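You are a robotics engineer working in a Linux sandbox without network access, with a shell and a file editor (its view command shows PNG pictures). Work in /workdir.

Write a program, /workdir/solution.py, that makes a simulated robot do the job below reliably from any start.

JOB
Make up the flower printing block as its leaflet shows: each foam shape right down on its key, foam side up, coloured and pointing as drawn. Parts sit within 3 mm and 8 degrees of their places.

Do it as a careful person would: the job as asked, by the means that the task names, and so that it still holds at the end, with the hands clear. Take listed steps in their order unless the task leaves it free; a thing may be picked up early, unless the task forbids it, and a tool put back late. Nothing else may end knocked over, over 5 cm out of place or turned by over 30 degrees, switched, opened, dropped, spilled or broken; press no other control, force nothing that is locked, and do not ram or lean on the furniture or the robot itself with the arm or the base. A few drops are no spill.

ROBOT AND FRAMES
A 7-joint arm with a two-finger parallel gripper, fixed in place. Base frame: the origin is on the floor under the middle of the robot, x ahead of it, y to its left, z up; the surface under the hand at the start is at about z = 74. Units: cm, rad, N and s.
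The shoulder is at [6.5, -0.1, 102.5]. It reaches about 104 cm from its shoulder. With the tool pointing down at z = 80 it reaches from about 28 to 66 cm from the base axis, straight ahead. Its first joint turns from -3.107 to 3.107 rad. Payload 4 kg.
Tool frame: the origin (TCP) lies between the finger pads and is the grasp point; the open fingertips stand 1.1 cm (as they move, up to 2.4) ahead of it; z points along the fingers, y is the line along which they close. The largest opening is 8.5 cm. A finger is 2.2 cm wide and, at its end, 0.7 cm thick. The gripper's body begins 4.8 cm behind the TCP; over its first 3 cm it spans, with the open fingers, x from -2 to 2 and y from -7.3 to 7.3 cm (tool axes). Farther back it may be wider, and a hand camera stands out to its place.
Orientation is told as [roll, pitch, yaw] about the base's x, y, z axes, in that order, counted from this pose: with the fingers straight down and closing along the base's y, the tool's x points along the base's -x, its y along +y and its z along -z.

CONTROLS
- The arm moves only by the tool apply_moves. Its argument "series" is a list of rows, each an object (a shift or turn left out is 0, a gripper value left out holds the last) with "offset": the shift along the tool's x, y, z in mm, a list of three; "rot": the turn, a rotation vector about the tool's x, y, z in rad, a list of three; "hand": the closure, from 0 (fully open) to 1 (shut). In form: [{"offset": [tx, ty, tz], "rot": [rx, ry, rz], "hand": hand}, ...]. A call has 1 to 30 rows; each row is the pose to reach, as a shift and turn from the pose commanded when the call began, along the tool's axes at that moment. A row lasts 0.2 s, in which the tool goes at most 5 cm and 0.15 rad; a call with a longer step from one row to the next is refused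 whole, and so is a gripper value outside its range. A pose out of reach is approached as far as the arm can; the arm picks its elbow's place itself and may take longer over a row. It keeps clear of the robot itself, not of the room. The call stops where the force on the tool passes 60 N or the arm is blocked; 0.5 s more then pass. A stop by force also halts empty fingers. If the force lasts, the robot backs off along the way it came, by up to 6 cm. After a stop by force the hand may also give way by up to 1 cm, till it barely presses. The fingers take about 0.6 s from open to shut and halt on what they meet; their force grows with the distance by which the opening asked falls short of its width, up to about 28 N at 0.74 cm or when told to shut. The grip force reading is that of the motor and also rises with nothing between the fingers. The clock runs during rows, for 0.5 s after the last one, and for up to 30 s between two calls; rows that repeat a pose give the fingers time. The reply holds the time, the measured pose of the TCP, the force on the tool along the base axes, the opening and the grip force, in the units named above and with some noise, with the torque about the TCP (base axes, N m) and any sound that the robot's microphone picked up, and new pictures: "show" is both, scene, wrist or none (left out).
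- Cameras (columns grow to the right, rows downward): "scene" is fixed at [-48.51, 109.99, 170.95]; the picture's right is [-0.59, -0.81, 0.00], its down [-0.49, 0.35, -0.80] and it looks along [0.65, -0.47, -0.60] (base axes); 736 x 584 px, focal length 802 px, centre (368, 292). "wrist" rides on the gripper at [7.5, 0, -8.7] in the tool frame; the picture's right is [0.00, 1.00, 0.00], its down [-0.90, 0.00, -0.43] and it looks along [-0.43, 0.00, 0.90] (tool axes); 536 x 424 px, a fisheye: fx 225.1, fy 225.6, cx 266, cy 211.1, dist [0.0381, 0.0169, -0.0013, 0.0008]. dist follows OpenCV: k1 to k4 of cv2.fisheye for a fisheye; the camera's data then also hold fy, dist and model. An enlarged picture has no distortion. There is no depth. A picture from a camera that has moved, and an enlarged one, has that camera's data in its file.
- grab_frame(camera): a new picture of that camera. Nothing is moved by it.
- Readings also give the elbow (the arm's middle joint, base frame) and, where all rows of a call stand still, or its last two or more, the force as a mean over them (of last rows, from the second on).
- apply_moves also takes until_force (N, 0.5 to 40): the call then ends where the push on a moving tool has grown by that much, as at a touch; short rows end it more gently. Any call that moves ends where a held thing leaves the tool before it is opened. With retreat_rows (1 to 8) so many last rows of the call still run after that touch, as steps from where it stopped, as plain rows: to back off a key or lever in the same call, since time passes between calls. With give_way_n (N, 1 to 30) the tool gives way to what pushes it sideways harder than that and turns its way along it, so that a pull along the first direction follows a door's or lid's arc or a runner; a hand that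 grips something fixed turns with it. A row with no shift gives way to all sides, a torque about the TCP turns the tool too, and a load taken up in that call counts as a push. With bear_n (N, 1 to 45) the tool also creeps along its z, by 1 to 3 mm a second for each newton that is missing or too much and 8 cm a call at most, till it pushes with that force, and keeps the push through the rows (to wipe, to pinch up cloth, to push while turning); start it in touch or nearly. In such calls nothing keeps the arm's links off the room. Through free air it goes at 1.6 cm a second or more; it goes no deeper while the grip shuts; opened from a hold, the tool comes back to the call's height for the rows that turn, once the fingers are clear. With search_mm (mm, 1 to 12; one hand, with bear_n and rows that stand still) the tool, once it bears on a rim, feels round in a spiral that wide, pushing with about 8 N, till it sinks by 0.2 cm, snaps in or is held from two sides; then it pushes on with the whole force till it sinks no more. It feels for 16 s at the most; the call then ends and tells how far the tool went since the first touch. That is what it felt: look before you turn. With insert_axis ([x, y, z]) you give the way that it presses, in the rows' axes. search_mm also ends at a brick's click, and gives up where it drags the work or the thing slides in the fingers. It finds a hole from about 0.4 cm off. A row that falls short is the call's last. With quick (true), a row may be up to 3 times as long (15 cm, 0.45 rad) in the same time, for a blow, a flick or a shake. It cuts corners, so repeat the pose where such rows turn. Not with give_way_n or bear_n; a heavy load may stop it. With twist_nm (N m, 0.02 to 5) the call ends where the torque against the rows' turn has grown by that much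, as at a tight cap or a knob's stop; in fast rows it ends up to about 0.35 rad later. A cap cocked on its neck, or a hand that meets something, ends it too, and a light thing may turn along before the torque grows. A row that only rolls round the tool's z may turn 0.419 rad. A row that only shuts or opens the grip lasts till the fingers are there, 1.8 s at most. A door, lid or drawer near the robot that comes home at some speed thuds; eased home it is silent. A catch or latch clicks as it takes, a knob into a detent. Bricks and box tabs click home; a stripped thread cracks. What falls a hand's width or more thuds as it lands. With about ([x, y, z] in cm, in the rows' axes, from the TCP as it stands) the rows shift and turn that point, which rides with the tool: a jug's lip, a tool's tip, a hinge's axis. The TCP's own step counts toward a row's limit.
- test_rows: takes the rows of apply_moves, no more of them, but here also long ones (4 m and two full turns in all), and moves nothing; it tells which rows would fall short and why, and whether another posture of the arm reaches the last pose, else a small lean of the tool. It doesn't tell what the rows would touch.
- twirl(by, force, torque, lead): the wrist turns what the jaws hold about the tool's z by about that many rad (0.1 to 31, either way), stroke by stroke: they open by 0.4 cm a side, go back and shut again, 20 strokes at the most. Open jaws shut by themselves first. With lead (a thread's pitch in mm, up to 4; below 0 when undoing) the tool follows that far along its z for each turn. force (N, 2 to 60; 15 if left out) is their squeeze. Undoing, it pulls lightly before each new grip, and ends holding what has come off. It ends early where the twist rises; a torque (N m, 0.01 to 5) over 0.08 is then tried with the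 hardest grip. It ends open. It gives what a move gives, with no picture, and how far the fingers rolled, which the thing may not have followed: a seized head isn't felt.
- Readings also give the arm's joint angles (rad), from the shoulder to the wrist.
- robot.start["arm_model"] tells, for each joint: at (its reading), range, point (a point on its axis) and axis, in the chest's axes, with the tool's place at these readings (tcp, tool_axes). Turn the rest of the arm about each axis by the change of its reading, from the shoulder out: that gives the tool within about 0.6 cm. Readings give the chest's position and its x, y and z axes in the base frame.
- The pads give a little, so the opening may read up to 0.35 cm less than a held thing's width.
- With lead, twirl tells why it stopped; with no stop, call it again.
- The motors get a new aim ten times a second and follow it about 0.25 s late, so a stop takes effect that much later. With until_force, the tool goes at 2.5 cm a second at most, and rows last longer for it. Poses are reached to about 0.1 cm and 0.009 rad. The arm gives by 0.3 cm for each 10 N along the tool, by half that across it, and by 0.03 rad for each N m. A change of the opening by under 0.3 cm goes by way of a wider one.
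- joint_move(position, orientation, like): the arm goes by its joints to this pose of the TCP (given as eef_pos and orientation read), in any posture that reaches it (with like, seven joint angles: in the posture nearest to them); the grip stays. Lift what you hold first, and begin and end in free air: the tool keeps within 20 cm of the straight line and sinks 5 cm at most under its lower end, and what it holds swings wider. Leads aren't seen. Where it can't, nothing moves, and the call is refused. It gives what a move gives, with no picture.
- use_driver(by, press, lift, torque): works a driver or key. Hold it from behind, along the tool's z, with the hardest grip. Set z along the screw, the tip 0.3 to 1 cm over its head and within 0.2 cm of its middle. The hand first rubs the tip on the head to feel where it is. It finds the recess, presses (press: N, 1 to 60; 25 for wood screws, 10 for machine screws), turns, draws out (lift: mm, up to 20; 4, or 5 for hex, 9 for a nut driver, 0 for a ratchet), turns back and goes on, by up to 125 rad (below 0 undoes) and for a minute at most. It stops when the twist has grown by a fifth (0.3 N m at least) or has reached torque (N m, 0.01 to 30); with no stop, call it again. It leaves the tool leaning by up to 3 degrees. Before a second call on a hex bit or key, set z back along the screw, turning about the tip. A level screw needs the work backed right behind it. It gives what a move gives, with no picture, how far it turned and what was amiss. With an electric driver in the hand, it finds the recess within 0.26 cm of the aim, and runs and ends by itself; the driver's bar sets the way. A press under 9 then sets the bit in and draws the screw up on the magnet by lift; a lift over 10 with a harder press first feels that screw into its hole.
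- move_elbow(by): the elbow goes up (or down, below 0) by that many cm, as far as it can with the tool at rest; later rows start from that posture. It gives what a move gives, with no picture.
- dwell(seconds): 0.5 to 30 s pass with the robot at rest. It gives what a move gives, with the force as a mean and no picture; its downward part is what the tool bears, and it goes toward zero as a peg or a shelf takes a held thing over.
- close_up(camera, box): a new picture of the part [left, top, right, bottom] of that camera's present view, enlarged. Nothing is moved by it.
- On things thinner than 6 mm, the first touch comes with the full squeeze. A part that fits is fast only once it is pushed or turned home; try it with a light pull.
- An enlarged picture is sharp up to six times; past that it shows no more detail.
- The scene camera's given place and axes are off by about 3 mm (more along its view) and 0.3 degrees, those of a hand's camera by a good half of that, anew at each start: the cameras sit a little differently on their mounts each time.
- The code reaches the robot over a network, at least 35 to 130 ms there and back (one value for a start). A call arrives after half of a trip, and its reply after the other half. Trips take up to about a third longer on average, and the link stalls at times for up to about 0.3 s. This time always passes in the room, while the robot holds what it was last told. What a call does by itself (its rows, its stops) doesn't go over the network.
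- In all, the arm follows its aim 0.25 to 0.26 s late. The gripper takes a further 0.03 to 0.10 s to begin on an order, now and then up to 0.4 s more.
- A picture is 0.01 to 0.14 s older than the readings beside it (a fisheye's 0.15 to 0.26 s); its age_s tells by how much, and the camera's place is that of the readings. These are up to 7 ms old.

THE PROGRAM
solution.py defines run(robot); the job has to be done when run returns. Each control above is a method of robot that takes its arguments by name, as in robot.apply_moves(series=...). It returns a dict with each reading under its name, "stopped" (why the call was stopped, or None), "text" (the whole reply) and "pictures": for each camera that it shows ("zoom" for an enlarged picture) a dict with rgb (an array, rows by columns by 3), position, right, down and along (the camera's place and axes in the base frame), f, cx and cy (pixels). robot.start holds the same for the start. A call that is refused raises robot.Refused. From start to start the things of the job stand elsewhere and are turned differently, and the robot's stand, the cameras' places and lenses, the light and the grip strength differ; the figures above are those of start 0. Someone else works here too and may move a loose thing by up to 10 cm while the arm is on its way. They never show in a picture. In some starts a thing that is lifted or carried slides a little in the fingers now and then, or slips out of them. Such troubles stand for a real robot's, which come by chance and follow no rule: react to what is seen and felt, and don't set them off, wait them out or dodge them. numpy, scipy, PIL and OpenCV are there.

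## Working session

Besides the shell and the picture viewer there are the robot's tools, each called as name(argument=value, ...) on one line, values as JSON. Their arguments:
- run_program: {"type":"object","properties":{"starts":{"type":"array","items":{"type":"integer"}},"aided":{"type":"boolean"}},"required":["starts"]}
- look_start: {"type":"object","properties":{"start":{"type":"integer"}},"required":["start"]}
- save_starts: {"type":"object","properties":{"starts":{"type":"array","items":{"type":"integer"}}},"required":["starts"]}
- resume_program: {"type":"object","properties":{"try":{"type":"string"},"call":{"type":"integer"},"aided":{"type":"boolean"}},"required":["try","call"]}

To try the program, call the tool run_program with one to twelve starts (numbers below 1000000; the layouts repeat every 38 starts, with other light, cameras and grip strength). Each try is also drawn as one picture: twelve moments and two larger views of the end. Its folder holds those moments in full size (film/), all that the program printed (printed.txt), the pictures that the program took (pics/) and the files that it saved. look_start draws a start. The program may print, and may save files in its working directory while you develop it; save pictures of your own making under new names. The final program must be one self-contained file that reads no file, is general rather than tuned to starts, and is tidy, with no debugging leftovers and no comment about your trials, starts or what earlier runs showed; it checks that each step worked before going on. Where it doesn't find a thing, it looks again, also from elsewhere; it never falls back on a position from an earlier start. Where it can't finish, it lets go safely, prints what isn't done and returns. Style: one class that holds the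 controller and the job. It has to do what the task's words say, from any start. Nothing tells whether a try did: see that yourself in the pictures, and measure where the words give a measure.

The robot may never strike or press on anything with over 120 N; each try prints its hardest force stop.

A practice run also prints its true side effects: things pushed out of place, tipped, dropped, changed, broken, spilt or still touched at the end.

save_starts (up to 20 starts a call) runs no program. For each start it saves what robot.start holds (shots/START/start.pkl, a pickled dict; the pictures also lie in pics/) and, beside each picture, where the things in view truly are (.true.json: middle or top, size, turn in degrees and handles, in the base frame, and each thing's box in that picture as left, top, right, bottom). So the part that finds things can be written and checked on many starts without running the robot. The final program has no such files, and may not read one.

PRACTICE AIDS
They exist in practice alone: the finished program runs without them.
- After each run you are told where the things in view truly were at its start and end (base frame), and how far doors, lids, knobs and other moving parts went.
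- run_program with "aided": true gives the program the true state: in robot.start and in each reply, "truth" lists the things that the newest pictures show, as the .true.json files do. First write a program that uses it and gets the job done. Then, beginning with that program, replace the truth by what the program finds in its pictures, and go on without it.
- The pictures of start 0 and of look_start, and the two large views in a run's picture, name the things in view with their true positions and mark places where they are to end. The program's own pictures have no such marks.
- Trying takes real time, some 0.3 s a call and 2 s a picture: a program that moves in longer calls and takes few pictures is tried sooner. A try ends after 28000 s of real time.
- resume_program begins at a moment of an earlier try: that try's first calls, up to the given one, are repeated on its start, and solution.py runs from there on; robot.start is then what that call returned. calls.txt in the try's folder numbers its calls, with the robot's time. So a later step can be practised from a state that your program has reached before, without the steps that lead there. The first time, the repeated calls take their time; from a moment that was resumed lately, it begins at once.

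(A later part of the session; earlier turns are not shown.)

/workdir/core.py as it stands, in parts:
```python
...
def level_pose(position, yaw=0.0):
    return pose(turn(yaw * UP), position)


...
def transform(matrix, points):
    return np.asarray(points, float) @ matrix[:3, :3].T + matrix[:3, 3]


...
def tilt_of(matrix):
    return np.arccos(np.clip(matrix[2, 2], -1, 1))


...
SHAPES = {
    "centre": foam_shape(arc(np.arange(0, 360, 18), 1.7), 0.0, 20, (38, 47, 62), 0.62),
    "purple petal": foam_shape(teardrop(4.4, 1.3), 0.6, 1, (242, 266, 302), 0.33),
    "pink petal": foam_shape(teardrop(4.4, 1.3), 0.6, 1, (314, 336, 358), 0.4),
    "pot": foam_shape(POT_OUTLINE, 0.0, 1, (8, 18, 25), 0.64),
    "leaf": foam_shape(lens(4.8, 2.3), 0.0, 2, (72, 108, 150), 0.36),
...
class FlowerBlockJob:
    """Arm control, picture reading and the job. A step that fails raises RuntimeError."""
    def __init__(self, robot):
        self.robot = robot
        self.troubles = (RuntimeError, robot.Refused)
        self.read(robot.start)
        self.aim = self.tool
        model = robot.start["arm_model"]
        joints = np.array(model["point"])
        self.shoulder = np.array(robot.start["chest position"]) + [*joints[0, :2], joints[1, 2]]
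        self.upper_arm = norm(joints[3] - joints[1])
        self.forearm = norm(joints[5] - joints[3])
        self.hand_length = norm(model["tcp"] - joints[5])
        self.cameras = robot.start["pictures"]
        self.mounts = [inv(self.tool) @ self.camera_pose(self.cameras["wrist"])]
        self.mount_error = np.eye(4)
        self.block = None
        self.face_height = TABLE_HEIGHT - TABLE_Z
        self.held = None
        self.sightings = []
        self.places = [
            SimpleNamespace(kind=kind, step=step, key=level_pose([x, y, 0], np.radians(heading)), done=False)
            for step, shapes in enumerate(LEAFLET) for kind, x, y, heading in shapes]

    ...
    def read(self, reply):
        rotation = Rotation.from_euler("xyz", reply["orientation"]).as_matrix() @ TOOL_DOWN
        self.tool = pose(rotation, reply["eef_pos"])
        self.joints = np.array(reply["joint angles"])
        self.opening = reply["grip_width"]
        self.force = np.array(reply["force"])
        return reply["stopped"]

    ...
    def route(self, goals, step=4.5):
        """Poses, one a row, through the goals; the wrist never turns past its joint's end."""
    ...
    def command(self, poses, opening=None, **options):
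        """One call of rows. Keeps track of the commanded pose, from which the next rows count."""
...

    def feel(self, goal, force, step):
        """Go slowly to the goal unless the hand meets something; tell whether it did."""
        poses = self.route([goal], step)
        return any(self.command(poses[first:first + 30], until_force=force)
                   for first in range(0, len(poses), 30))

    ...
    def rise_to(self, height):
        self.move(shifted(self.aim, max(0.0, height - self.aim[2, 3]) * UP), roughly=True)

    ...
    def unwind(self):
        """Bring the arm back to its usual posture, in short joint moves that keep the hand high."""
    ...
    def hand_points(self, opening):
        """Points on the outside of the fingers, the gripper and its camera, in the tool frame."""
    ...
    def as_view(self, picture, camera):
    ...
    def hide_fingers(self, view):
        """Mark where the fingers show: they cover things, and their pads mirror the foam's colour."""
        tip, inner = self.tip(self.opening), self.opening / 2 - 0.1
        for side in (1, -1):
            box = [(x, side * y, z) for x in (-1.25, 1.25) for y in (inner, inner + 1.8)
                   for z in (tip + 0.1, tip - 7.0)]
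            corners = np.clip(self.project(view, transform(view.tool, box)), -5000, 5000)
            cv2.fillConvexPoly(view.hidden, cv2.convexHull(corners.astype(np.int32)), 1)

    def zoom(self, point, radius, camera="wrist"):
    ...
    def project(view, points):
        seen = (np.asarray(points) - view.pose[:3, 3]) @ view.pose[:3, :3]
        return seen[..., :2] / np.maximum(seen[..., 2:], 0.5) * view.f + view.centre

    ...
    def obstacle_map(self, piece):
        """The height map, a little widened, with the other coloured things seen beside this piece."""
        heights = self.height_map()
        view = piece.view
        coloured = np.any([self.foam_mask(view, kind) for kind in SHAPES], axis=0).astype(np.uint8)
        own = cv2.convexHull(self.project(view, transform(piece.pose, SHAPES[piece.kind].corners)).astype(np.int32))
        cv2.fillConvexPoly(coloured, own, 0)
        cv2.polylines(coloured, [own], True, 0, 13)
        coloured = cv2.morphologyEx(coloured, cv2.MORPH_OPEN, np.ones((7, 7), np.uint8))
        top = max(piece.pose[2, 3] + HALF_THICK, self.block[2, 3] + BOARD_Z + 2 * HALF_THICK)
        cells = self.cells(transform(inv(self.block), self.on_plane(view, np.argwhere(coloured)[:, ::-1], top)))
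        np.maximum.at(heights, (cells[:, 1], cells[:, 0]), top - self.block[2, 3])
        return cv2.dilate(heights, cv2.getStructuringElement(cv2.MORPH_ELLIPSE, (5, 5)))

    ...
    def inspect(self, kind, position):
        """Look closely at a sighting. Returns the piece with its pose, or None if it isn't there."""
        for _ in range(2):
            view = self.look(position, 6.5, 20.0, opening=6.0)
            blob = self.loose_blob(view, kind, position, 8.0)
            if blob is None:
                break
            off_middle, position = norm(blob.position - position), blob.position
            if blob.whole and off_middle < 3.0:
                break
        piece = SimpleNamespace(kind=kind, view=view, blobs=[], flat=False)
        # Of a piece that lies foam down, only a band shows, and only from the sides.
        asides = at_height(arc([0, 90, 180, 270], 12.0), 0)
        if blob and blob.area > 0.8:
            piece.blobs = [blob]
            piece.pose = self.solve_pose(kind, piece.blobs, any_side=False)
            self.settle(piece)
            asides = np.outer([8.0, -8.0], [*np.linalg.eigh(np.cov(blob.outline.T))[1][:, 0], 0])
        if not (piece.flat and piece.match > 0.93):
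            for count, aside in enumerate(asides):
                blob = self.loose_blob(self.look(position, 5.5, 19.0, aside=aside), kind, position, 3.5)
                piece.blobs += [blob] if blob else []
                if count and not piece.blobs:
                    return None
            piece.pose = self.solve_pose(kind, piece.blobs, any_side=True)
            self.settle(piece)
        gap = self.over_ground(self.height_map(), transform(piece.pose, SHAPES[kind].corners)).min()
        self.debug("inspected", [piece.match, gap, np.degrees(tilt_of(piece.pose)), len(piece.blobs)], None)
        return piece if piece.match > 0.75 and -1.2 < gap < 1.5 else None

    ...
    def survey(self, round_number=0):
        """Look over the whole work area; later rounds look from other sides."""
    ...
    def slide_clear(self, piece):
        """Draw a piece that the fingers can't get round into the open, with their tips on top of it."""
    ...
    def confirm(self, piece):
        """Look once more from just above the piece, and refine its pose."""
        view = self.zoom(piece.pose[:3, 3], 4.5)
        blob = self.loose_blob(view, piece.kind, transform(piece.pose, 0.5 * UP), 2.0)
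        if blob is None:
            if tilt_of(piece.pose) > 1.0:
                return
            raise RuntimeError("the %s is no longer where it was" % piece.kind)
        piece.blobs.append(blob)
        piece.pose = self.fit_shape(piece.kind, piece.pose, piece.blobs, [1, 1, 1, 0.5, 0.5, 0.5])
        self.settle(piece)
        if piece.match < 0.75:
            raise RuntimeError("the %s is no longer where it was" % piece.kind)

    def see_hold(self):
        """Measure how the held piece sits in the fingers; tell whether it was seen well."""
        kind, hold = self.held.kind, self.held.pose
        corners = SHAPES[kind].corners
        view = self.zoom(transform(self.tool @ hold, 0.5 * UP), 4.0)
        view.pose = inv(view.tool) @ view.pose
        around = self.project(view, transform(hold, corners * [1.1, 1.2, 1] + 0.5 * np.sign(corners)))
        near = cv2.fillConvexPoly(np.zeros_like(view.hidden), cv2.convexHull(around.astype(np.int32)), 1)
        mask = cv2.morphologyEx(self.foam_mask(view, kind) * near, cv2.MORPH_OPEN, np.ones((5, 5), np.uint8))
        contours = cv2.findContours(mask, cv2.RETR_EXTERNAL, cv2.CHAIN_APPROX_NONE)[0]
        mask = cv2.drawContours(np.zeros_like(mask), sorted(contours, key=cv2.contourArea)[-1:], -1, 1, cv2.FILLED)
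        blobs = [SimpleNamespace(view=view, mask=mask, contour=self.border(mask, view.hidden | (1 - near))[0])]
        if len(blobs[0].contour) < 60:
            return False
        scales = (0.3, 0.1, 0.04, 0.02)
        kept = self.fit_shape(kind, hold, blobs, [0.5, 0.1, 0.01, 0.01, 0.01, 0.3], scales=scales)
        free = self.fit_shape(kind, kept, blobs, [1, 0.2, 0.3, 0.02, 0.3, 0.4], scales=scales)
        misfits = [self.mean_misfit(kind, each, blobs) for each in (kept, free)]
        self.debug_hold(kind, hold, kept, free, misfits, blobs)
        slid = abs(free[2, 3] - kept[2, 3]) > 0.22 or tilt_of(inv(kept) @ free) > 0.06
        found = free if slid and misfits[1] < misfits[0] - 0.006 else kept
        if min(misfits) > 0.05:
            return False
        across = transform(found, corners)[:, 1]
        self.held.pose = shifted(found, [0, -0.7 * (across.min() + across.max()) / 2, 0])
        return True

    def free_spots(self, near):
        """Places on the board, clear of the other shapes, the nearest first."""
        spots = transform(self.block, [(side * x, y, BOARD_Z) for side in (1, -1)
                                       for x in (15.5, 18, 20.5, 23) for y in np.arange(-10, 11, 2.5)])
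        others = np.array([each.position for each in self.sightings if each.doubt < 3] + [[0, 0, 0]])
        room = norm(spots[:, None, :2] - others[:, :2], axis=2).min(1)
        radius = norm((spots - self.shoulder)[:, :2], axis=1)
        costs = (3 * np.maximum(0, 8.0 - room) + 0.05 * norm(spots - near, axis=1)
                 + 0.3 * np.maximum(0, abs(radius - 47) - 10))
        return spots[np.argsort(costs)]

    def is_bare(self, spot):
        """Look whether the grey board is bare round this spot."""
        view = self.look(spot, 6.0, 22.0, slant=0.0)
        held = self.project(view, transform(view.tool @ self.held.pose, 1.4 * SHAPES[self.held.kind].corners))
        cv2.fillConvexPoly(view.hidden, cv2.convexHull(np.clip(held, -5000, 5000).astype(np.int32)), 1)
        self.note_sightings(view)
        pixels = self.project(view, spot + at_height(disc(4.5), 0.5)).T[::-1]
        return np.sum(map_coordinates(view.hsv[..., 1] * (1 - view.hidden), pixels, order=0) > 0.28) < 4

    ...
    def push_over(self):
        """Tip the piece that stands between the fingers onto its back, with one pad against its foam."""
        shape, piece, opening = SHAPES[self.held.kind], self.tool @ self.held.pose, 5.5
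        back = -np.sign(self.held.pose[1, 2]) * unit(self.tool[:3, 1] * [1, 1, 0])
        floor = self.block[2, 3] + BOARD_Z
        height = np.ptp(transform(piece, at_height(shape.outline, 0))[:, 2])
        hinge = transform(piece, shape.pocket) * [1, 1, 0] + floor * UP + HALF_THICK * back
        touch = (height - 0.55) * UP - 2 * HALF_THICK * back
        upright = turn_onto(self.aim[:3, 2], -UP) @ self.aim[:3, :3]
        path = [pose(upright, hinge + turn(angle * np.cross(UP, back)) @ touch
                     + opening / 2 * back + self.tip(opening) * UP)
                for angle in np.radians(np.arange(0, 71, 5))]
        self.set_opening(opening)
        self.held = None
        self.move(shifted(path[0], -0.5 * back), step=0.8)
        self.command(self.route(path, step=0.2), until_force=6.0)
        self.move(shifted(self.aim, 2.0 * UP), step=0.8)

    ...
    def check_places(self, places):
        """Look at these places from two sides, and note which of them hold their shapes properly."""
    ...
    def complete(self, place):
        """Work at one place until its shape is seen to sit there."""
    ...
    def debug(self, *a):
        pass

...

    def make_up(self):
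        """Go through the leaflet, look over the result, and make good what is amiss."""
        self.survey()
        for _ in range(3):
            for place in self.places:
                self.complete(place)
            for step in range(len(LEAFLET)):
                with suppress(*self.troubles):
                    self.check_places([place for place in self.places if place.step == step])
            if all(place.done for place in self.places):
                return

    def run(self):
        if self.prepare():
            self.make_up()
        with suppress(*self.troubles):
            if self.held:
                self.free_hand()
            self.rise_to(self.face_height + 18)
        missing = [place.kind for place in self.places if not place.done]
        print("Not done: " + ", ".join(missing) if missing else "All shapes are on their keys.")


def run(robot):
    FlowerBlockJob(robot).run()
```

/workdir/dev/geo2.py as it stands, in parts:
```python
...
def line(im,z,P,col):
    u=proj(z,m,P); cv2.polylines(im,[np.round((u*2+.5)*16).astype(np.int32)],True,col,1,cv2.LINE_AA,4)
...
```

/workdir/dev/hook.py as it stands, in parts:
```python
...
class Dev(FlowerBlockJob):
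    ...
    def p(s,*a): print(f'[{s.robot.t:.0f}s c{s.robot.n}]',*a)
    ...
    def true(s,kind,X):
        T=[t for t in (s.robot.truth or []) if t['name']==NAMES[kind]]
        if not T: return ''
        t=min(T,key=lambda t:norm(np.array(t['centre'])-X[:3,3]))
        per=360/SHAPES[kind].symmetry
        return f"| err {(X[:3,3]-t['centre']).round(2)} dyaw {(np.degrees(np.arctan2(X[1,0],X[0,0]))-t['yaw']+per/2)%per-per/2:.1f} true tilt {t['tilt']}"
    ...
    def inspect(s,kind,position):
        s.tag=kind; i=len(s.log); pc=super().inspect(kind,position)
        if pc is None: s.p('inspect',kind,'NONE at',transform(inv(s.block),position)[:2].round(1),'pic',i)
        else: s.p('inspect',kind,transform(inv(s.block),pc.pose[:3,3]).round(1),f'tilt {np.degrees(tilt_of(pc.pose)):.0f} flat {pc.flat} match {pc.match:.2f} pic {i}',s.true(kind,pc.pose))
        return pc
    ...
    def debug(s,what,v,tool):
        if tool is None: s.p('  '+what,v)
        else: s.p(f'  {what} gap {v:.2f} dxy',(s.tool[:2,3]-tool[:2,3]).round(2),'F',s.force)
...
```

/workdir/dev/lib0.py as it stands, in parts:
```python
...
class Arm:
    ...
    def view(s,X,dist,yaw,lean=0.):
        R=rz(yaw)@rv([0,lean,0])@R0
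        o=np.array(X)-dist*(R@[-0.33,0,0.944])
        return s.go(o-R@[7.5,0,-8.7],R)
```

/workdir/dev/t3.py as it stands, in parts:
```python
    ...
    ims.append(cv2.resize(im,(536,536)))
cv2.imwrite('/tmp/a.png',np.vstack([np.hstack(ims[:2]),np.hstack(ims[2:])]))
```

```bash
cd /workdir; cut -c1-170 runs/018_start11/out.txt | grep -v "bare True" | head -120
```

```text
[55s c12] survey () cent [-3, -19] 0.1; cent [34, 0] 2.3; cent [34, -7] 2.6; cent [36, -10] 2.9; leaf [24, 1] 0.3; leaf [-13, -7] 0.4; pink [26, 8] 0.3; pink [-24, 14] 0.
[55s c12] ### flip raindrop
[62s c18]   inspected [np.float64(0.9663779271527982), np.float64(-4.6153806493975935e-05), np.float64(1.9968084613989917e-05), 3]
[62s c18] inspect raindrop [-23.7  -8.6  -1. ] tilt 0 flat True match 0.97 pic 6 | err [-0.01  0.    0.02] dyaw -0.5 true tilt 0
[62s c18]   plan n406 cost 9.51 w 2.17 open 3.6 direct False lean 25 cpu 3.5
[86s c32]   set down, lean 64
[86s c33]   now [13.3, 48.6, 75.7] 90
[95s c39]   inspected [np.float64(0.9139006550954346), np.float64(-0.08587207101348326), np.float64(86.97423505449751), 3]
[95s c39] inspect raindrop [-23.   -8.6  -0.8] tilt 87 flat False match 0.91 pic 11 | err [-0.02  0.   -0.03] dyaw 0.9 true tilt 90
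[95s c39]   plan n27 cost 3.08 w 1.30 open 2.7 direct False lean 3 cpu 0.3
[121s c55]   set down, lean 0
[121s c56]   now [12.7, 46.8, 75.5] 180
[137s c66]   inspected [np.float64(0.8144184793332286), np.float64(-0.09939255299190108), np.float64(176.20114088689132), 3]
[137s c66] inspect raindrop [-22.1 -10.3  -1. ] tilt 176 flat False match 0.81 pic 16 | err [ 0.06 -0.1   0.01] dyaw 0.4 true tilt 180
[137s c66] ### flip stem
[145s c72]   inspected [np.float64(0.9648600474099802), np.float64(7.1040547311440605e-06), np.float64(1.5765942366712732e-05), 3]
[145s c72] inspect stem [23.9 -6.8 -0.9] tilt 0 flat True match 0.96 pic 21 | err [0.02 0.06 0.02] dyaw 0.7 true tilt 0
[145s c72]   plan n105 cost 7.40 w 1.40 open 2.8 direct False lean 45 cpu 1.0
[168s c86]   set down, lean 64
[168s c87]   now [48.4, 32.8, 75.5] 180
[183s c97]   inspected [np.float64(0.8073192432325836), np.float64(-0.6820802321657453), np.float64(177.51836598309356), 4]
[183s c97] inspect stem [13.   4.8 -1. ] tilt 178 flat False match 0.81 pic 26 | err [-0.08 -0.08  0.01] dyaw 0.3 true tilt 180
[183s c97] ### flip centre
[194s c103]   inspected [np.float64(0.9643415838444468), np.float64(-4.819276503553738e-05), np.float64(1.3115919625095442e-05), 3]
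[194s c103] inspect centre [ -2.5 -20.1  -1.9] tilt 0 flat True match 0.96 pic 31 | err [ 0.01 -0.01  0.02] dyaw 0.1 true tilt 0
[194s c103]   plan n169 cost 9.52 w 3.36 open 4.8 direct False lean 25 cpu 3.3
[209s c111]   bare False [-20.5 -10. ] pic 34
[220s c119]   set down, lean 64
[220s c120]   now [17.5, 49.4, 76.6] 90
[229s c126]   inspected [np.float64(0.9529799030566454), np.float64(-0.008371763313604674), np.float64(89.38546465811727), 3]
[229s c126] inspect centre [-20.5  -5.1   0.1] tilt 89 flat False match 0.95 pic 37 | err [ 0.08 -0.04 -0.04] dyaw -0.5 true tilt 90
[229s c126]   plan n80 cost 3.09 w 1.30 open 2.7 direct False lean 1 cpu 1.3
Trying again: the rows must be a list of 1 to 30 entries
[265s c152]   inspected [np.float64(0.9404138578394605), np.float64(-0.14080367747185107), np.float64(88.93419303604355), 3]
[265s c152] inspect centre [-20.4  -5.1  -0. ] tilt 89 flat False match 0.94 pic 43 | err [ 0.03 -0.11 -0.16] dyaw 4.3 true tilt 90
[265s c152]   plan n53 cost 2.91 w 1.30 open 2.7 direct False lean 1 cpu 1.0
Trying again: the rows must be a list of 1 to 30 entries
[299s c178]   inspected [np.float64(0.9521416962699244), np.float64(-0.012676496707229035), np.float64(89.1704328172486), 3]
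[299s c178] inspect centre [-20.2  -5.1   0.1] tilt 89 flat False match 0.95 pic 49 | err [ 0.06 -0.35 -0.04] dyaw 0.6 true tilt 89
[299s c178]   plan n69 cost 2.89 w 1.30 open 2.7 direct False lean 1 cpu 1.0
Trying again: the rows must be a list of 1 to 30 entries
[325s c198] ### flip pot
[329s c202]   inspected [np.float64(0.980075512896329), np.float64(1.0556327936228627e-06), np.float64(2.831646840510158e-06), 1]
[329s c202] inspect pot [16.  -4.  -0.9] tilt 0 flat True match 0.98 pic 55 | err [ 0.05 -0.04  0.02] dyaw 0.2 true tilt 0
[329s c202]   plan n103 cost 9.65 w 3.40 open 4.8 direct False lean 25 cpu 1.5
[353s c216]   set down, lean 64
[353s c217]   now [45.0, 25.8, 77.6] 89
[361s c223]   inspected [np.float64(0.9520775357882805), np.float64(0.030651490908027768), np.float64(89.90845456245924), 3]
[361s c223] inspect pot [15.4 -2.4  0.7] tilt 90 flat False match 0.95 pic 59 | err [-0.    0.14 -0.45] dyaw -82.0 true tilt 89
[361s c223]   plan n48 cost 3.51 w 1.30 open 2.7 direct False lean 8 cpu 0.6
Trying again: the rows must be a list of 1 to 30 entries
[395s c249]   inspected [np.float64(0.9651262120411649), np.float64(-0.022652752161420153), np.float64(89.76044564550158), 3]
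[395s c249] inspect pot [14.9 -3.6  0.6] tilt 90 flat False match 0.97 pic 65 | err [-0.04 -0.1  -0.01] dyaw 1.0 true tilt 90
[395s c249]   plan n38 cost 3.32 w 1.30 open 2.7 direct False lean 8 cpu 0.4
Trying again: the rows must be a list of 1 to 30 entries
[427s c275]   inspected [np.float64(0.9685356272109251), np.float64(0.007305509079571948), np.float64(89.79633166884865), 3]
[427s c275] inspect pot [17.4 -5.6  0.7] tilt 90 flat False match 0.97 pic 71 | err [-0.95 -0.05 -0.78] dyaw -176.1 true tilt 89
[427s c275]   plan n49 cost 3.34 w 1.30 open 2.7 direct False lean 8 cpu 0.4
Trying again: the rows must be a list of 1 to 30 entries
[450s c295] ### flip leaf
[459s c303]   inspected [np.float64(0.9726030895672493), np.float64(-0.00013075665073358778), np.float64(1.3845881787227385e-05), 3]
[459s c303] inspect leaf [24.3  0.7 -1. ] tilt 0 flat True match 0.97 pic 77 | err [-0.05  0.01  0.02] dyaw -0.6 true tilt 0
[459s c303]   plan n107 cost 9.58 w 2.28 open 3.7 direct False lean 25 cpu 1.2
[484s c317]   set down, lean 64
[484s c318]   now [25.4, 52.2, 76.0] 90
[492s c324]   inspected [np.float64(0.8561811604145527), np.float64(-0.011659043459459895), np.float64(86.93919650673625), 3]
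[492s c324] inspect leaf [-17.3   2.5  -0.4] tilt 87 flat False match 0.86 pic 83 | err [ 0.03 -0.06  0.03] dyaw -0.0 true tilt 90
[492s c324]   plan n58 cost 3.01 w 1.30 open 2.7 direct False lean 3 cpu 0.4
[518s c340]   set down, lean 0
[518s c341]   now [25.2, 49.6, 75.5] 180
[526s c349]   inspected [np.float64(0.9670893942503173), np.float64(-0.00014534654292219784), np.float64(1.4028932551663055e-05), 3]
[526s c349] inspect leaf [-12.7  -7.1  -1. ] tilt 0 flat True match 0.97 pic 88 | err [-0.06 -0.01  0.02] dyaw -0.8 true tilt 0
[526s c349] ### flip pink petal
[536s c355]   inspected [np.float64(0.9581486534779216), np.float64(-7.817252168251798e-06), np.float64(3.268960932197713e-05), 3]
[536s c355] inspect pink petal [25.4  8.1 -1. ] tilt 0 flat True match 0.96 pic 92 | err [-0.04 -0.04  0.02] dyaw 0.3 true tilt 0
[536s c355]   plan n331 cost 9.60 w 2.56 open 4.0 direct False lean 25 cpu 3.5
[562s c369]   set down, lean 64
[562s c370]   now [54.5, 26.1, 75.9] 90
[570s c376]   inspected [np.float64(0.9328540626228266), np.float64(-0.04808630888281584), np.float64(87.90920499490315), 3]
[570s c376] inspect pink petal [22.1  4.4 -0.7] tilt 88 flat False match 0.93 pic 97 | err [-0.01 -0.03 -0.08] dyaw 0.6 true tilt 90
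[570s c376]   plan n31 cost 3.08 w 1.30 open 2.7 direct False lean 2 cpu 0.4
Trying again: the rows must be a list of 1 to 30 entries
[605s c402]   inspected [np.float64(0.9293691403075901), np.float64(-0.009120538038558834), np.float64(88.15499431660821), 3]
[605s c402] inspect pink petal [23.   2.5 -0.6] tilt 88 flat False match 0.93 pic 103 | err [ 0.02 -0.11 -0.03] dyaw -0.0 true tilt 90
[605s c402]   plan n27 cost 2.91 w 1.30 open 2.7 direct False lean 2 cpu 0.3
Trying again: the rows must be a list of 1 to 30 entries
[638s c428]   inspected [np.float64(0.9249326125776323), np.float64(-0.018423569624857805), np.float64(88.24772658552281), 3]
[638s c428] inspect pink petal [23.1  2.5 -0.6] tilt 88 flat False match 0.92 pic 109 | err [-0.02 -0.12 -0.06] dyaw 0.6 true tilt 90
[638s c428]   plan n27 cost 2.90 w 1.30 open 2.7 direct False lean 2 cpu 0.3
Trying again: the rows must be a list of 1 to 30 entries
```

```bash
cd /workdir && python - <<'E'
import re
s=open('/workdir/core.py').read()
def rep(a,b,n=1):
    global s
    assert s.count(a)==n,(s.count(a),a)
    s=s.replace(a,b)
rep('''    def feel(self, goal, force, step):
        """Go slowly to the goal unless the hand meets something; tell whether it did."""
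        poses = self.route([goal], step)''','''    def feel(self, *goals, force, step):
        """Go slowly through the goals unless the hand meets something; tell whether it did."""
        poses = self.route(goals, step)''')
rep("        self.command(self.route(path, step=0.2), until_force=6.0)\n","        self.feel(*path, force=6.0, step=0.3)\n")
rep("for x in (15.5, 18, 20.5, 23)","for x in (17, 19, 21, 23)")
rep('''        return piece if piece.match > 0.75 and -1.2 < gap < 1.5 else None''','''        return piece if self.is_credible(piece) and -1.2 < gap < 1.5 else None

    @staticmethod
    def is_credible(piece):
        return piece.match > (0.75 if tilt_of(piece.pose) < 2.0 else 0.62)''')
rep('''        if piece.match < 0.75:
            raise''','''        if not self.is_credible(piece):
            raise''')
open('/workdir/core.py','w').write(s)
s=open('/workdir/dev/hook.py').read()
s=s.replace("        if tool is None: s.p('  '+what,v)","        if what=='inspected': s.insp=np.round(v,2)\n        elif tool is None: s.p('  '+what,v)")
s=s.replace("""'NONE at',transform(inv(s.block),position)[:2].round(1),'pic',i)""","""'NONE at',transform(inv(s.block),position)[:2].round(1),'pic',i,s.insp)""")
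s=s.replace("s.tag=kind; i=len(s.log); pc=super()","s.insp=None; s.tag=kind; i=len(s.log); pc=super()")
open('/workdir/dev/hook.py','w').write(s)
import pickle
L=pickle.load(open('/workdir/runs/018_start11/log.pkl','rb'))
print(len(L),[(z['n'],z['tag']) for z in L[-3:]])
E
tail -3 runs/018_start11/calls.txt
cat > dev/s5.py <<'E'
def go(j):
    j.make_up(); j.rise_to(j.face_height+18); print([p.done for p in j.places])
E
python mk.py runs/018_start11 -1 dev/s5.py
```

```text
115 [(436, 'is_bare pink petal'), (446, 'recover pink petal'), (448, 'recheck_block pink petal')]
475 660.1 s close_up
476 662.3 s apply_moves
477 662.4 s close_up
log entry is call 448
```

resume_program(try="018_start11", call=477, aided=true)

```text
start 11: the program ran to its end; ended at 1707 s after 748 calls; force stops 0; side effects: none; picture: runs/019_start11/film.png
truly, at the start (base frame, cm): flower centre middle [19.8, 26.0, 74.6], turned -21.0 degrees; pink petal middle [59.5, 26.4, 75.5], turned -122.0 degrees; purple petal middle [2.1, 45.4, 74.6], turned 95.0 degrees; pink petal middle [28.9, 64.8, 75.5], turned 99.0 degrees; purple petal middle [36.4, 21.3, 75.5], turned -56.0 degrees; pink petal middle [20.8, 66.1, 75.5], turned -116.0 degrees; purple petal middle [39.5, 10.0, 74.6], turned 159.0 degrees; flower stem middle [47.9, 16.8, 75.5], turned -47.0 degrees; leaf shape middle [21.8, 42.4, 75.5], turned -118.0 degrees; leaf shape middle [53.5, 21.9, 75.5], turned 20.0 degrees; pot shape middle [44.2, 24.4, 75.5], turned -40.0 degrees; raindrop shape middle [12.8, 49.1, 75.5], turned -18.0 degrees; raindrop shape middle [57.2, 41.7, 74.6], turned 126.0 degrees; printing block middle [35.7, 38.5, 76.0], turned -45.0 degrees; work board middle [35.7, 38.5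, 74.8], turned -45.0 degrees
truly, at the end (base frame, cm): flower centre middle [39.1, 42.0, 77.1], turned -45.0 degrees; pink petal middle [34.4, 40.8, 77.1], turned -165.0 degrees; purple petal middle [37.8, 37.4, 77.1], turned -105.0 degrees; pink petal middle [42.4, 38.6, 77.1], turned -45.0 degrees; purple petal middle [35.7, 45.4, 77.1], turned 135.0 degrees; pink petal middle [40.3, 46.6, 77.1], turned 75.0 degrees; purple petal middle [43.6, 43.3, 77.1], turned 15.0 degrees; flower stem middle [32.3, 35.2, 77.1], turned 45.0 degrees; leaf shape middle [35.3, 31.7, 77.1], turned 165.0 degrees; leaf shape middle [28.7, 38.2, 77.1], turned -75.0 degrees; pot shape middle [28.4, 31.3, 77.1], turned -45.0 degrees; raindrop shape middle [47.9, 41.1, 77.1], turned -135.0 degrees; raindrop shape middle [38.0, 50.9, 77.1], turned -135.0 degrees; printing block middle [35.7, 38.6, 76.0], turned -45.0 degrees; work board middle [35.7, 38.5, 74.8], turned -45.0 degrees
Trying again: the leaf is no longer where it was.
[1707s c748] END [1.37 1.54 0.99]
```

```bash
cd /workdir; cut -c1-150 runs/019_start11/out.txt | grep -v "bare True\|hold kept\|  press\|  home\|  check\|search" | head -130
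```

```text
[677s c12] survey () cent [-21, -5] 1.2; cent [36, -11] 1.7; cent [33, -7] 2.4; cent [33, -3] 2.6; leaf [-13, -7] 0.5; pink [-24, 14] 0.4; pink [-30, 
[685s c18] inspect centre [-20.5  -5.1   0.1] tilt 89 flat False match 0.95 pic 6 | err [ 0.01 -0.13 -0.06] dyaw -3.0 true tilt 90
[685s c18]   plan n71 cost 3.03 w 1.30 open 2.7 direct False lean 1 cpu 1.4
[691s c21]   confirm tilt 89 flat False match 0.92 | err [ 0.01 -0.13 -0.06] dyaw -3.3 true tilt 90
[712s c36]   set down, lean 0
[718s c42] inspect centre [-19.5  -3.9  -1. ] tilt 0 flat True match 0.97 pic 12 | err [ 0.05 -0.05  0.02] dyaw -0.6 true tilt 0
[762s c74] inspect purple petal [ 22.8 -17.6  -1.8] tilt 0 flat True match 0.96 pic 20 | err [ 0.   -0.06  0.02] dyaw -0.3 true tilt 0
[762s c74]   plan n27 cost 4.32 w 4.26 open 5.7 direct False lean 8 cpu 1.7
[769s c77]   confirm tilt 0 flat True match 0.94 | err [ 0.   -0.06  0.02] dyaw -0.3 true tilt 0
[786s c90]   set down, lean 8
[794s c98] inspect purple petal [17. 10. -1.] tilt 0 flat True match 0.97 pic 27 | err [-0.04  0.01  0.02] dyaw -0.1 true tilt 0
[834s c124] inspect purple petal [ 12.6 -11.7  -0.9] tilt 0 flat True match 0.97 pic 36 | err [ 0.07 -0.    0.02] dyaw 0.2 true tilt 0
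[834s c124]   plan n20 cost 2.33 w 2.56 open 4.0 direct False lean 8 cpu 0.2
[848s c134]   bare False [-17.   0.] pic 41
[849s c136]   bare False [-21. -10.] pic 42
[859s c144]   set down, lean 8
[865s c150] inspect purple petal [-21.   -4.9  -0.9] tilt 0 flat True match 0.98 pic 44 | err [ 0.05 -0.02  0.02] dyaw 0.1 true tilt 0
[907s c177] inspect purple petal [-28.7 -18.8  -1.9] tilt 0 flat True match 0.97 pic 52 | err [ 0.02 -0.05  0.02] dyaw -0.1 true tilt 0
[907s c177]   plan n34 cost 2.73 w 4.38 open 5.8 direct False lean 0 cpu 0.3
[918s c187]   bare False [-23. -10.] pic 57
[928s c195]   set down, lean 0
[936s c203] inspect purple petal [-22.9  -5.   -1. ] tilt 0 flat True match 0.97 pic 59 | err [-0.03 -0.04  0.02] dyaw 0.0 true tilt 0
[973s c225] inspect pink petal [-23.4  13.8  -0.9] tilt 0 flat True match 0.98 pic 68 | err [-0.04 -0.04  0.02] dyaw -0.6 true tilt 0
[1009s c248] inspect pink petal [-30.    9.1  -0.9] tilt 0 flat True match 0.99 pic 74 | err [ 0.07 -0.04  0.02] dyaw 0.1 true tilt 0
[1012s c251]   confirm tilt 0 flat True match 0.91 | err [-0.05 -0.05  0.02] dyaw -2.2 true tilt 0
[1047s c274] inspect pink petal [22.9  2.4 -0.6] tilt 88 flat False match 0.93 pic 80 | err [ 0.02 -0.05 -0.05] dyaw 0.4 true tilt 90
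[1047s c274]   plan n30 cost 2.97 w 1.30 open 2.7 direct False lean 2 cpu 0.3
[1052s c277]   confirm tilt 88 flat False match 0.92 | err [ 0.02 -0.05 -0.04] dyaw 0.5 true tilt 90
[1072s c292]   set down, lean 0
[1080s c300] inspect pink petal [22.3  1.4 -1. ] tilt 0 flat True match 0.98 pic 86 | err [-0.07 -0.04  0.02] dyaw 0.4 true tilt 0
[1114s c326] inspect pot [17.2 -5.7  0.7] tilt 90 flat False match 0.95 pic 95 | err [-0.05 -0.1   0.02] dyaw 0.9 true tilt 90
[1114s c326]   plan n42 cost 2.96 w 1.30 open 2.7 direct False lean 0 cpu 0.4
[1118s c329]   confirm tilt 90 flat False match 0.94 | err [-0.05 -0.1   0.02] dyaw 0.7 true tilt 90
[1142s c344]   set down, lean 0
[1145s c348] inspect pot [18.9 -6.9 -1. ] tilt 0 flat True match 0.98 pic 101 | err [-0.01 -2.82 -1.58] dyaw 76.1 true tilt 90
[1181s c376] inspect leaf [-12.6  -7.   -1. ] tilt 0 flat True match 0.98 pic 108 | err [0.03 0.04 0.02] dyaw 0.0 true tilt 0
[1181s c376]   plan n32 cost 2.91 w 4.80 open 6.2 direct False lean 0 cpu 0.3
Trying again: the leaf is no longer where it was.
[1194s c387] inspect leaf [-21.3  -3.6  -0.9] tilt 0 flat True match 0.99 pic 115 | err [0.14 0.01 0.02] dyaw 0.3 true tilt 0
[1233s c408]   block moved [-0.1  -0.03] -0.12
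[1248s c420] survey (0,) cent [36, -11] 1.8; leaf [6, -4] 1.7; pink [-1, 7] 2.5; pot [-41, 0] 2.8; rain [13, 18] 0.1
[1255s c426] inspect leaf NONE at [ 6.1 -4.2] pic 127 None
[1269s c436] inspect leaf [-15.2   0.5  -0.9] tilt 177 flat False match 0.84 pic 130 | err [-0.02 -0.01  0.07] dyaw 0.4 true tilt 180
[1269s c436]   plan n183 cost 9.38 w 2.28 open 3.7 direct False lean 25 cpu 1.8
[1274s c439]   confirm tilt 175 flat False match 0.83 | err [-0.02 -0.01  0.06] dyaw 0.9 true tilt 180
[1291s c452]   set down, lean 64
[1300s c458] inspect leaf [-17.8  -1.7  -0.6] tilt 86 flat False match 0.92 pic 138 | err [-0.78 -0.49 -0.89] dyaw -0.0 true tilt 90
[1300s c458]   plan n56 cost 3.08 w 1.30 open 2.7 direct False lean 4 cpu 0.4
[1305s c461]   confirm tilt 87 flat False match 0.89 | err [-0.79 -0.5  -0.85] dyaw -0.0 true tilt 90
[1325s c476]   set down, lean 0
[1334s c484] inspect leaf [-18.5  -1.7  -1. ] tilt 0 flat True match 0.96 pic 144 | err [-0.04 -0.    0.02] dyaw 0.6 true tilt 0
[1380s c516] survey (0,) cent [39, 6] 1.8; cent [36, -10] 1.9; leaf [6, -4] 2.1; pink [-4, 0] 2.6; pot [-42, 1] 2.9; purp [-6, 5] 2.2; rain [13, 17] 0
[1395s c526] inspect stem [13.   4.9 -1. ] tilt 175 flat False match 0.76 pic 159 | err [-0.01 -0.01  0.02] dyaw 0.3 true tilt 180
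[1395s c526]   plan n97 cost 10.37 w 1.40 open 2.8 direct False lean 17 cpu 1.1
[1400s c529]   confirm tilt 175 flat False match 0.76 | err [-0.01 -0.01  0.02] dyaw 0.3 true tilt 180
[1418s c542]   set down, lean 64
[1426s c548] inspect stem [16.3  5.3  1.3] tilt 89 flat False match 0.94 pic 167 | err [0.01 0.04 0.09] dyaw 9.6 true tilt 90
[1426s c548]   plan n69 cost 3.22 w 1.40 open 2.8 direct False lean 45 cpu 0.8
[1430s c551]   confirm tilt 89 flat False match 0.94 | err [0.01 0.04 0.09] dyaw 9.6 true tilt 90
[1447s c564]   set down, lean 32
[1454s c570] inspect stem [17.   5.  -0.9] tilt 0 flat True match 0.97 pic 173 | err [-0.02 -0.04  0.02] dyaw -0.2 true tilt 0
[1491s c598] inspect raindrop [13.1 17.4 -1.8] tilt 0 flat True match 0.97 pic 181 | err [-0.01 -0.07  0.02] dyaw 0.6 true tilt 0
[1491s c598]   plan n52 cost 3.41 w 3.58 open 5.0 direct False lean 0 cpu 1.3
[1511s c614]   set down, lean 0
[1517s c620] inspect raindrop [17.   7.5 -1. ] tilt 0 flat True match 0.96 pic 188 | err [-0.03 -0.07  0.02] dyaw 1.0 true tilt 0
[1522s c623]   confirm tilt 0 flat True match 0.94 | err [-0.02 -0.05  0.02] dyaw 0.1 true tilt 0
[1566s c652] survey (0,) cent [38, -10] 2.4; cent [33, -5] 2.8; pot [2, -10] 1.6; pot [-42, 1] 3.0; rain [-21, -11] 2.9
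[1580s c662] inspect raindrop [-21.9 -10.8  -1. ] tilt 177 flat False match 0.78 pic 202 | err [ 0.07 -0.01  0.01] dyaw 0.7 true tilt 180
[1580s c662]   plan n343 cost 10.40 w 2.17 open 3.6 direct False lean 35 cpu 3.7
[1589s c665]   confirm tilt 179 flat False match 0.72 | err [0.07 0.02 0.04] dyaw 0.3 true tilt 180
[1607s c678]   set down, lean 64
[1616s c684] inspect raindrop [-20.6 -10.5  -0.9] tilt 86 flat False match 0.93 pic 210 | err [ 0.05 -0.03 -0.1 ] dyaw 0.8 true tilt 90
[1616s c684]   plan n40 cost 3.09 w 1.30 open 2.7 direct False lean 4 cpu 0.5
[1621s c687]   confirm tilt 86 flat False match 0.90 | err [ 0.04 -0.04 -0.07] dyaw 0.5 true tilt 90
[1642s c702]   set down, lean 0
[1648s c708] inspect raindrop [-18.6  -8.5  -0.9] tilt 0 flat True match 0.97 pic 216 | err [0.04 0.02 0.02] dyaw 0.4 true tilt 0
[1686s c729]   block moved [-0.02  0.09] 0.23
[True, True, True, True, True, True, True, True, True, True, True, True, True]
```

```bash
cd /workdir && cp core.py dev/core_v3.py
ls runs/019_start11/film | tail -4; awk 'length>110' core.py | wc -l; wc -l core.py; python -c "import ast;ast.parse(open('core.py').read());print('ok')"; grep -n "debug" core.py
```

```text
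08_1012s.png
09_1246s.png
10_1457s.png
11_1707s.png
11
1392 core.py
ok
832:        self.debug("inspected", [piece.match, gap, np.degrees(tilt_of(piece.pose)), len(piece.blobs)], None)
1126:        self.debug_hold(kind, hold, kept, free, misfits, blobs)
1226:        self.debug("press", self.tool[2, 3] - tool[2, 3], tool)
1232:        self.debug("search", self.tool[2, 3] - tool[2, 3], tool)
1264:        self.debug("home", self.tool[2, 3] - tool[2, 3], tool)
1284:        self.debug("check " + place.kind, np.r_[error[:3, 3], heading, misfit].round(3), None)
1351:    def debug(self, *a):
1354:    def debug_hold(self, *a):
```

View /workdir/runs/019_start11/film.png

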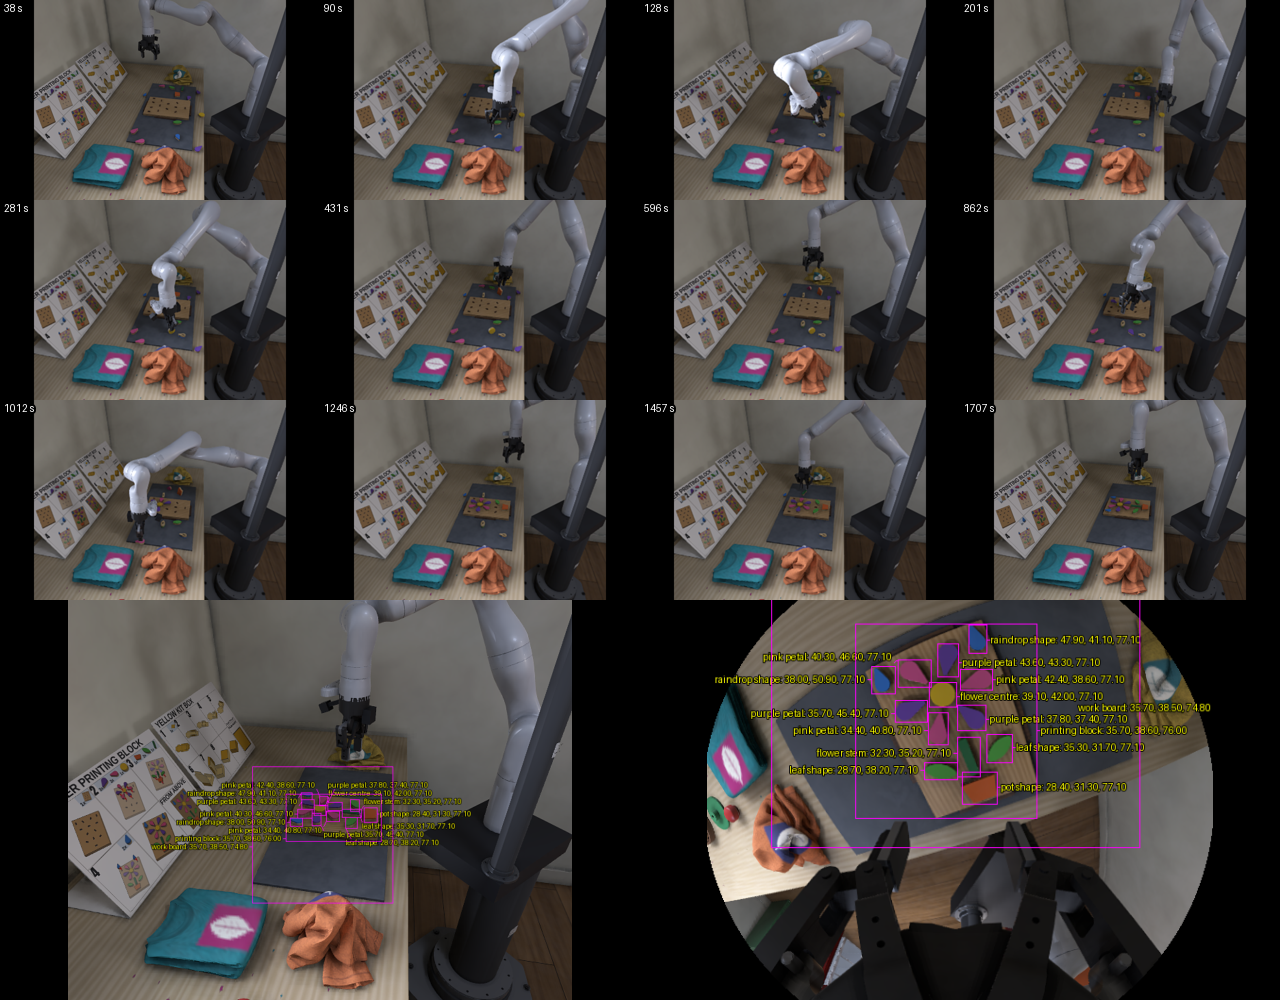

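```bash
cd /workdir && python - <<'E'
import json,glob,numpy as np,collections
from core import *
R=collections.defaultdict(list)
for n in range(28):
    T=[]
    for f in glob.glob(f'shots/{n}/**/*.true.json',recursive=True):
        d=json.load(open(f)); T+=d if isinstance(d,list) else d.get('things',d.get('truth',[]))
    B=[t for t in T if t['name']=='printing block']
    if not B: continue
    b=level_pose([*B[0]['centre'][:2],76.5],np.radians(B[0]['yaw']))
    for t in T:
        if 'centre' in t: R[t['name']].append(np.r_[transform(inv(b),t['centre']),t.get('size',[0,0,0])[:3]])
for k,v in R.items():
    v=np.array(v); print(k,len(v),'x',v[:,0].min().round(),v[:,0].max().round(),'|x|min',abs(v[:,0]).min().round(),'y',v[:,1].min().round(),v[:,1].max().round(),'z',v[:,2].max().round(1),'size',v[0,3:])
E
```

```text
flower centre 38 x -31.0 6.0 |x|min 2.0 y -20.0 22.0 z -1.0 size [3.4 3.4 1.3]
pink petal 114 x -34.0 28.0 |x|min 4.0 y -20.0 22.0 z -1.0 size [4.4 2.6 1.3]
purple petal 114 x -30.0 34.0 |x|min 1.0 y -21.0 25.0 z -1.0 size [4.4 2.6 1.3]
flower stem 38 x -0.0 30.0 |x|min 0.0 y -21.0 24.0 z -1.0 size [5.6 1.4 1.3]
leaf shape 76 x -21.0 29.0 |x|min 5.0 y -20.0 11.0 z -1.0 size [4.8 2.3 1.3]
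pot shape 38 x 13.0 20.0 |x|min 13.0 y -6.0 2.0 z -1.0 size [5.4 3.4 1.3]
raindrop shape 76 x -33.0 21.0 |x|min 3.0 y -19.0 28.0 z -1.0 size [3.6 2.2 1.3]
orange t-shirt 14 x -42.0 -42.0 |x|min 42.0 y -5.0 -5.0 z 0.7 size [0. 0. 0.]
printing block 38 x 0.0 0.0 |x|min 0.0 y 0.0 0.0 z -0.5 size [18.  26.   2.2]
work board 36 x 0.0 0.0 |x|min 0.0 y 0.0 0.0 z -1.7 size [60.  32.   1.6]
yellow t-shirt 12 x 40.0 40.0 |x|min 40.0 y -3.0 -2.0 z 0.7 size [0. 0. 0.]
```

```bash
cd /workdir && python - <<'E'
import pickle,numpy as np,cv2
from core import *
L=pickle.load(open('runs/019_start11/log.pkl','rb')); b=L[0]['block']
d=pickle.load(open('shots/11/start.pkl','rb'))
class R: start=d; Refused=KeyError
j=FlowerBlockJob(R); j.block=b
v=j.as_view(d['pictures']['scene'],'scene'); im=v.rgb[...,::-1].copy()
for y in (-20,20,30,40,50):
    p=j.project(v,transform(b,[[x,y,-2.5] for x in (-60,60)])).astype(int); cv2.line(im,tuple(p[0]),tuple(p[1]),(0,255,0),1); cv2.putText(im,str(y),tuple(j.project(v,transform(b,[0,y,-2.5])).astype(int)),0,.5,(0,0,255),1)
for x in (-40,0,40):
    p=j.project(v,transform(b,[[x,y,-2.5] for y in (-20,60)])).astype(int); cv2.line(im,tuple(p[0]),tuple(p[1]),(0,255,255),1)
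cv2.imwrite('/tmp/a.png',im)
import glob
for f in sorted(glob.glob('runs/01[139]*/log.pkl')):
    L=pickle.load(open(f,'rb')); P=[]
    for z in L:
        if z['block'] is None or z['camera']!='wrist': continue
        P.append(transform(inv(L[-1]['block'])@z['tool'],j.hand_points(z['opening'])))
    P=np.vstack(P); i=P[:,1].argmax(); low=P[P[:,2]<15]; k=abs(low[:,0]).argmax()
    print(f,'max y',P[i].round(),'low max y',low[low[:,1].argmax()].round(),'low max x',low[k].round())
E
```

```text
runs/011_start15/log.pkl max y [22. 28. 14.] low max y [22. 28. 14.] low max x [45. -8. 15.]
runs/011_start2/log.pkl max y [-5. 30. 12.] low max y [-5. 30. 12.] low max x [-36. -20.  11.]
runs/011_start23/log.pkl max y [13. 32. 37.] low max y [22. 27. 13.] low max x [-47.  -9.  13.]
runs/011_start7/log.pkl max y [-6. 32. 37.] low max y [-4. 30. 15.] low max x [-45. -16.  14.]
runs/013_start17/log.pkl max y [-1. 27. 27.] low max y [-0. 15. 11.] low max x [-34. -24.  10.]
runs/013_start2/log.pkl max y [ 4. 26. 18.] low max y [ 9. 26. 12.] low max x [-38. -15.  14.]
runs/013_start23/log.pkl max y [13. 32. 38.] low max y [14. 29. 13.] low max x [-47.  -9.  13.]
runs/013_start26/log.pkl max y [ 1. 28. 17.] low max y [ 1. 27. 14.] low max x [-42.  -8.  14.]
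runs/019_start11/log.pkl max y [11. 30. 39.] low max y [12. 28. 10.] low max x [-42. -21.  12.]
```

View /tmp/a.png

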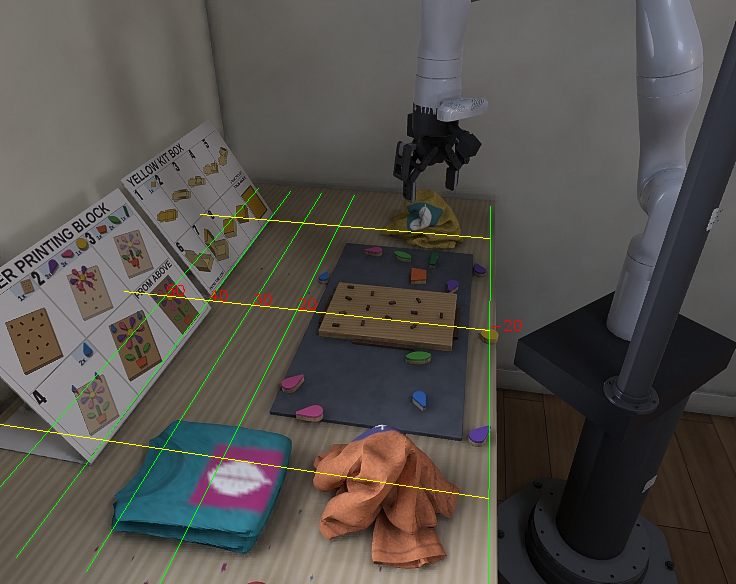

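```bash
cd /workdir && python - <<'E'
import re
s=open('/workdir/core.py').read()
def rep(a,b,n=1):
    global s
    assert s.count(a)==n,(s.count(a),a)
    s=s.replace(a,b)
rep('''    def debug(self, *a):
        pass

    def debug_hold(self, *a):
        pass

''','')
s=re.sub(r'\n +self\.debug(_hold)?\(.*','',s)
a=s.index('    def make_up(self):'); b=s.index('    def run(self):')
s=s[:a]+'''    def do_step(self, places):
        """Fill the places of one step of the leaflet, look them over, and make good what is amiss."""
        for _ in range(3):
            for place in places:
                self.complete(place)
            with suppress(*self.troubles):
                self.check_places(places)
            if all(place.done for place in places):
                return

'''+s[b:]
rep('''            self.make_up()
''','''            self.survey()
            # The second pass checks that the later work has left the earlier as it was.
            for places in self.steps + self.steps[:-1]:
                self.do_step(places)
''')
rep('''        self.places = [
            SimpleNamespace(kind=kind, step=step, key=level_pose([x, y, 0], np.radians(heading)), done=False)
            for step, shapes in enumerate(LEAFLET) for kind, x, y, heading in shapes]''','''        self.steps = [[SimpleNamespace(kind=kind, key=level_pose([x, y, 0], np.radians(heading)), done=False)
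                       for kind, x, y, heading in step] for step in LEAFLET]
        self.places = sum(self.steps, [])''')
rep('''        own = cv2.convexHull(self.project(view, transform(piece.pose, SHAPES[piece.kind].corners)).astype(np.int32))
''','''        own = self.hull(view, transform(piece.pose, SHAPES[piece.kind].corners))
''')
rep('''    @staticmethod
    def rays(view, pixels):''','''    def hull(self, view, points):
        """The outline in the picture of a convex body with these corners."""
        return cv2.convexHull(np.clip(self.project(view, points), -5000, 5000).astype(np.int32))

    @staticmethod
    def rays(view, pixels):''')
rep('''            corners = np.clip(self.project(view, transform(view.tool, box)), -5000, 5000)
            cv2.fillConvexPoly(view.hidden, cv2.convexHull(corners.astype(np.int32)), 1)
''','''            cv2.fillConvexPoly(view.hidden, self.hull(view, transform(view.tool, box)), 1)
''')
rep('''        around = self.project(view, transform(hold, corners * [1.1, 1.2, 1] + 0.5 * np.sign(corners)))
        near = cv2.fillConvexPoly(np.zeros_like(view.hidden), cv2.convexHull(around.astype(np.int32)), 1)
''','''        around = self.hull(view, transform(hold, corners * [1.1, 1.2, 1] + 0.5 * np.sign(corners)))
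        near = cv2.fillConvexPoly(np.zeros_like(view.hidden), around, 1)
''')
rep('''        held = self.project(view, transform(view.tool @ self.held.pose, 1.4 * SHAPES[self.held.kind].corners))
        cv2.fillConvexPoly(view.hidden, cv2.convexHull(np.clip(held, -5000, 5000).astype(np.int32)), 1)
''','''        held = transform(view.tool @ self.held.pose, 1.4 * SHAPES[self.held.kind].corners)
        cv2.fillConvexPoly(view.hidden, self.hull(view, held), 1)
''')
open('/workdir/core.py','w').write(s)
E
awk 'length>110 {print FILENAME":"NR": "$0}' core.py; python -m pyflakes core.py 2>/dev/null | head
```

```text
core.py:640:         cells = self.cells(transform(inv(self.block), self.on_plane(view, np.argwhere(coloured)[:, ::-1], top)))
core.py:794:         return np.mean([np.minimum(self.contour_misfit(SHAPES[kind], guess, blob.view, blob.contour)[0], 0.2).mean()
core.py:798:         return any(place.done and place.kind == kind and norm((self.seat_of(place)[:3, 3] - position)[:2]) < 1.6
core.py:878:                 candidates = [each for each in self.sightings if each.kind == kind and each.doubt < 2 + 2 * round_number]
core.py:881:                 sighting = min(candidates, key=lambda each: each.doubt + 0.004 * norm(each.position - self.tool[:3, 3]))
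core.py:1008:                     best = SimpleNamespace(tool=pose(attitude, option.middle + attitude @ places[i]), cost=costs[i],
core.py:1009:                                            opening=opening, width=grip.width, direct=option.direct and reach[i] > 0.8)
core.py:1120:         mask = cv2.drawContours(np.zeros_like(mask), sorted(contours, key=cv2.contourArea)[-1:], -1, 1, cv2.FILLED)
core.py:1121:         blobs = [SimpleNamespace(view=view, mask=mask, contour=self.border(mask, view.hidden | (1 - near))[0])]
core.py:1184:             tool = next((each for each in tools if self.can_go(*self.way_to(each), self.backed_off(each))), None)
```

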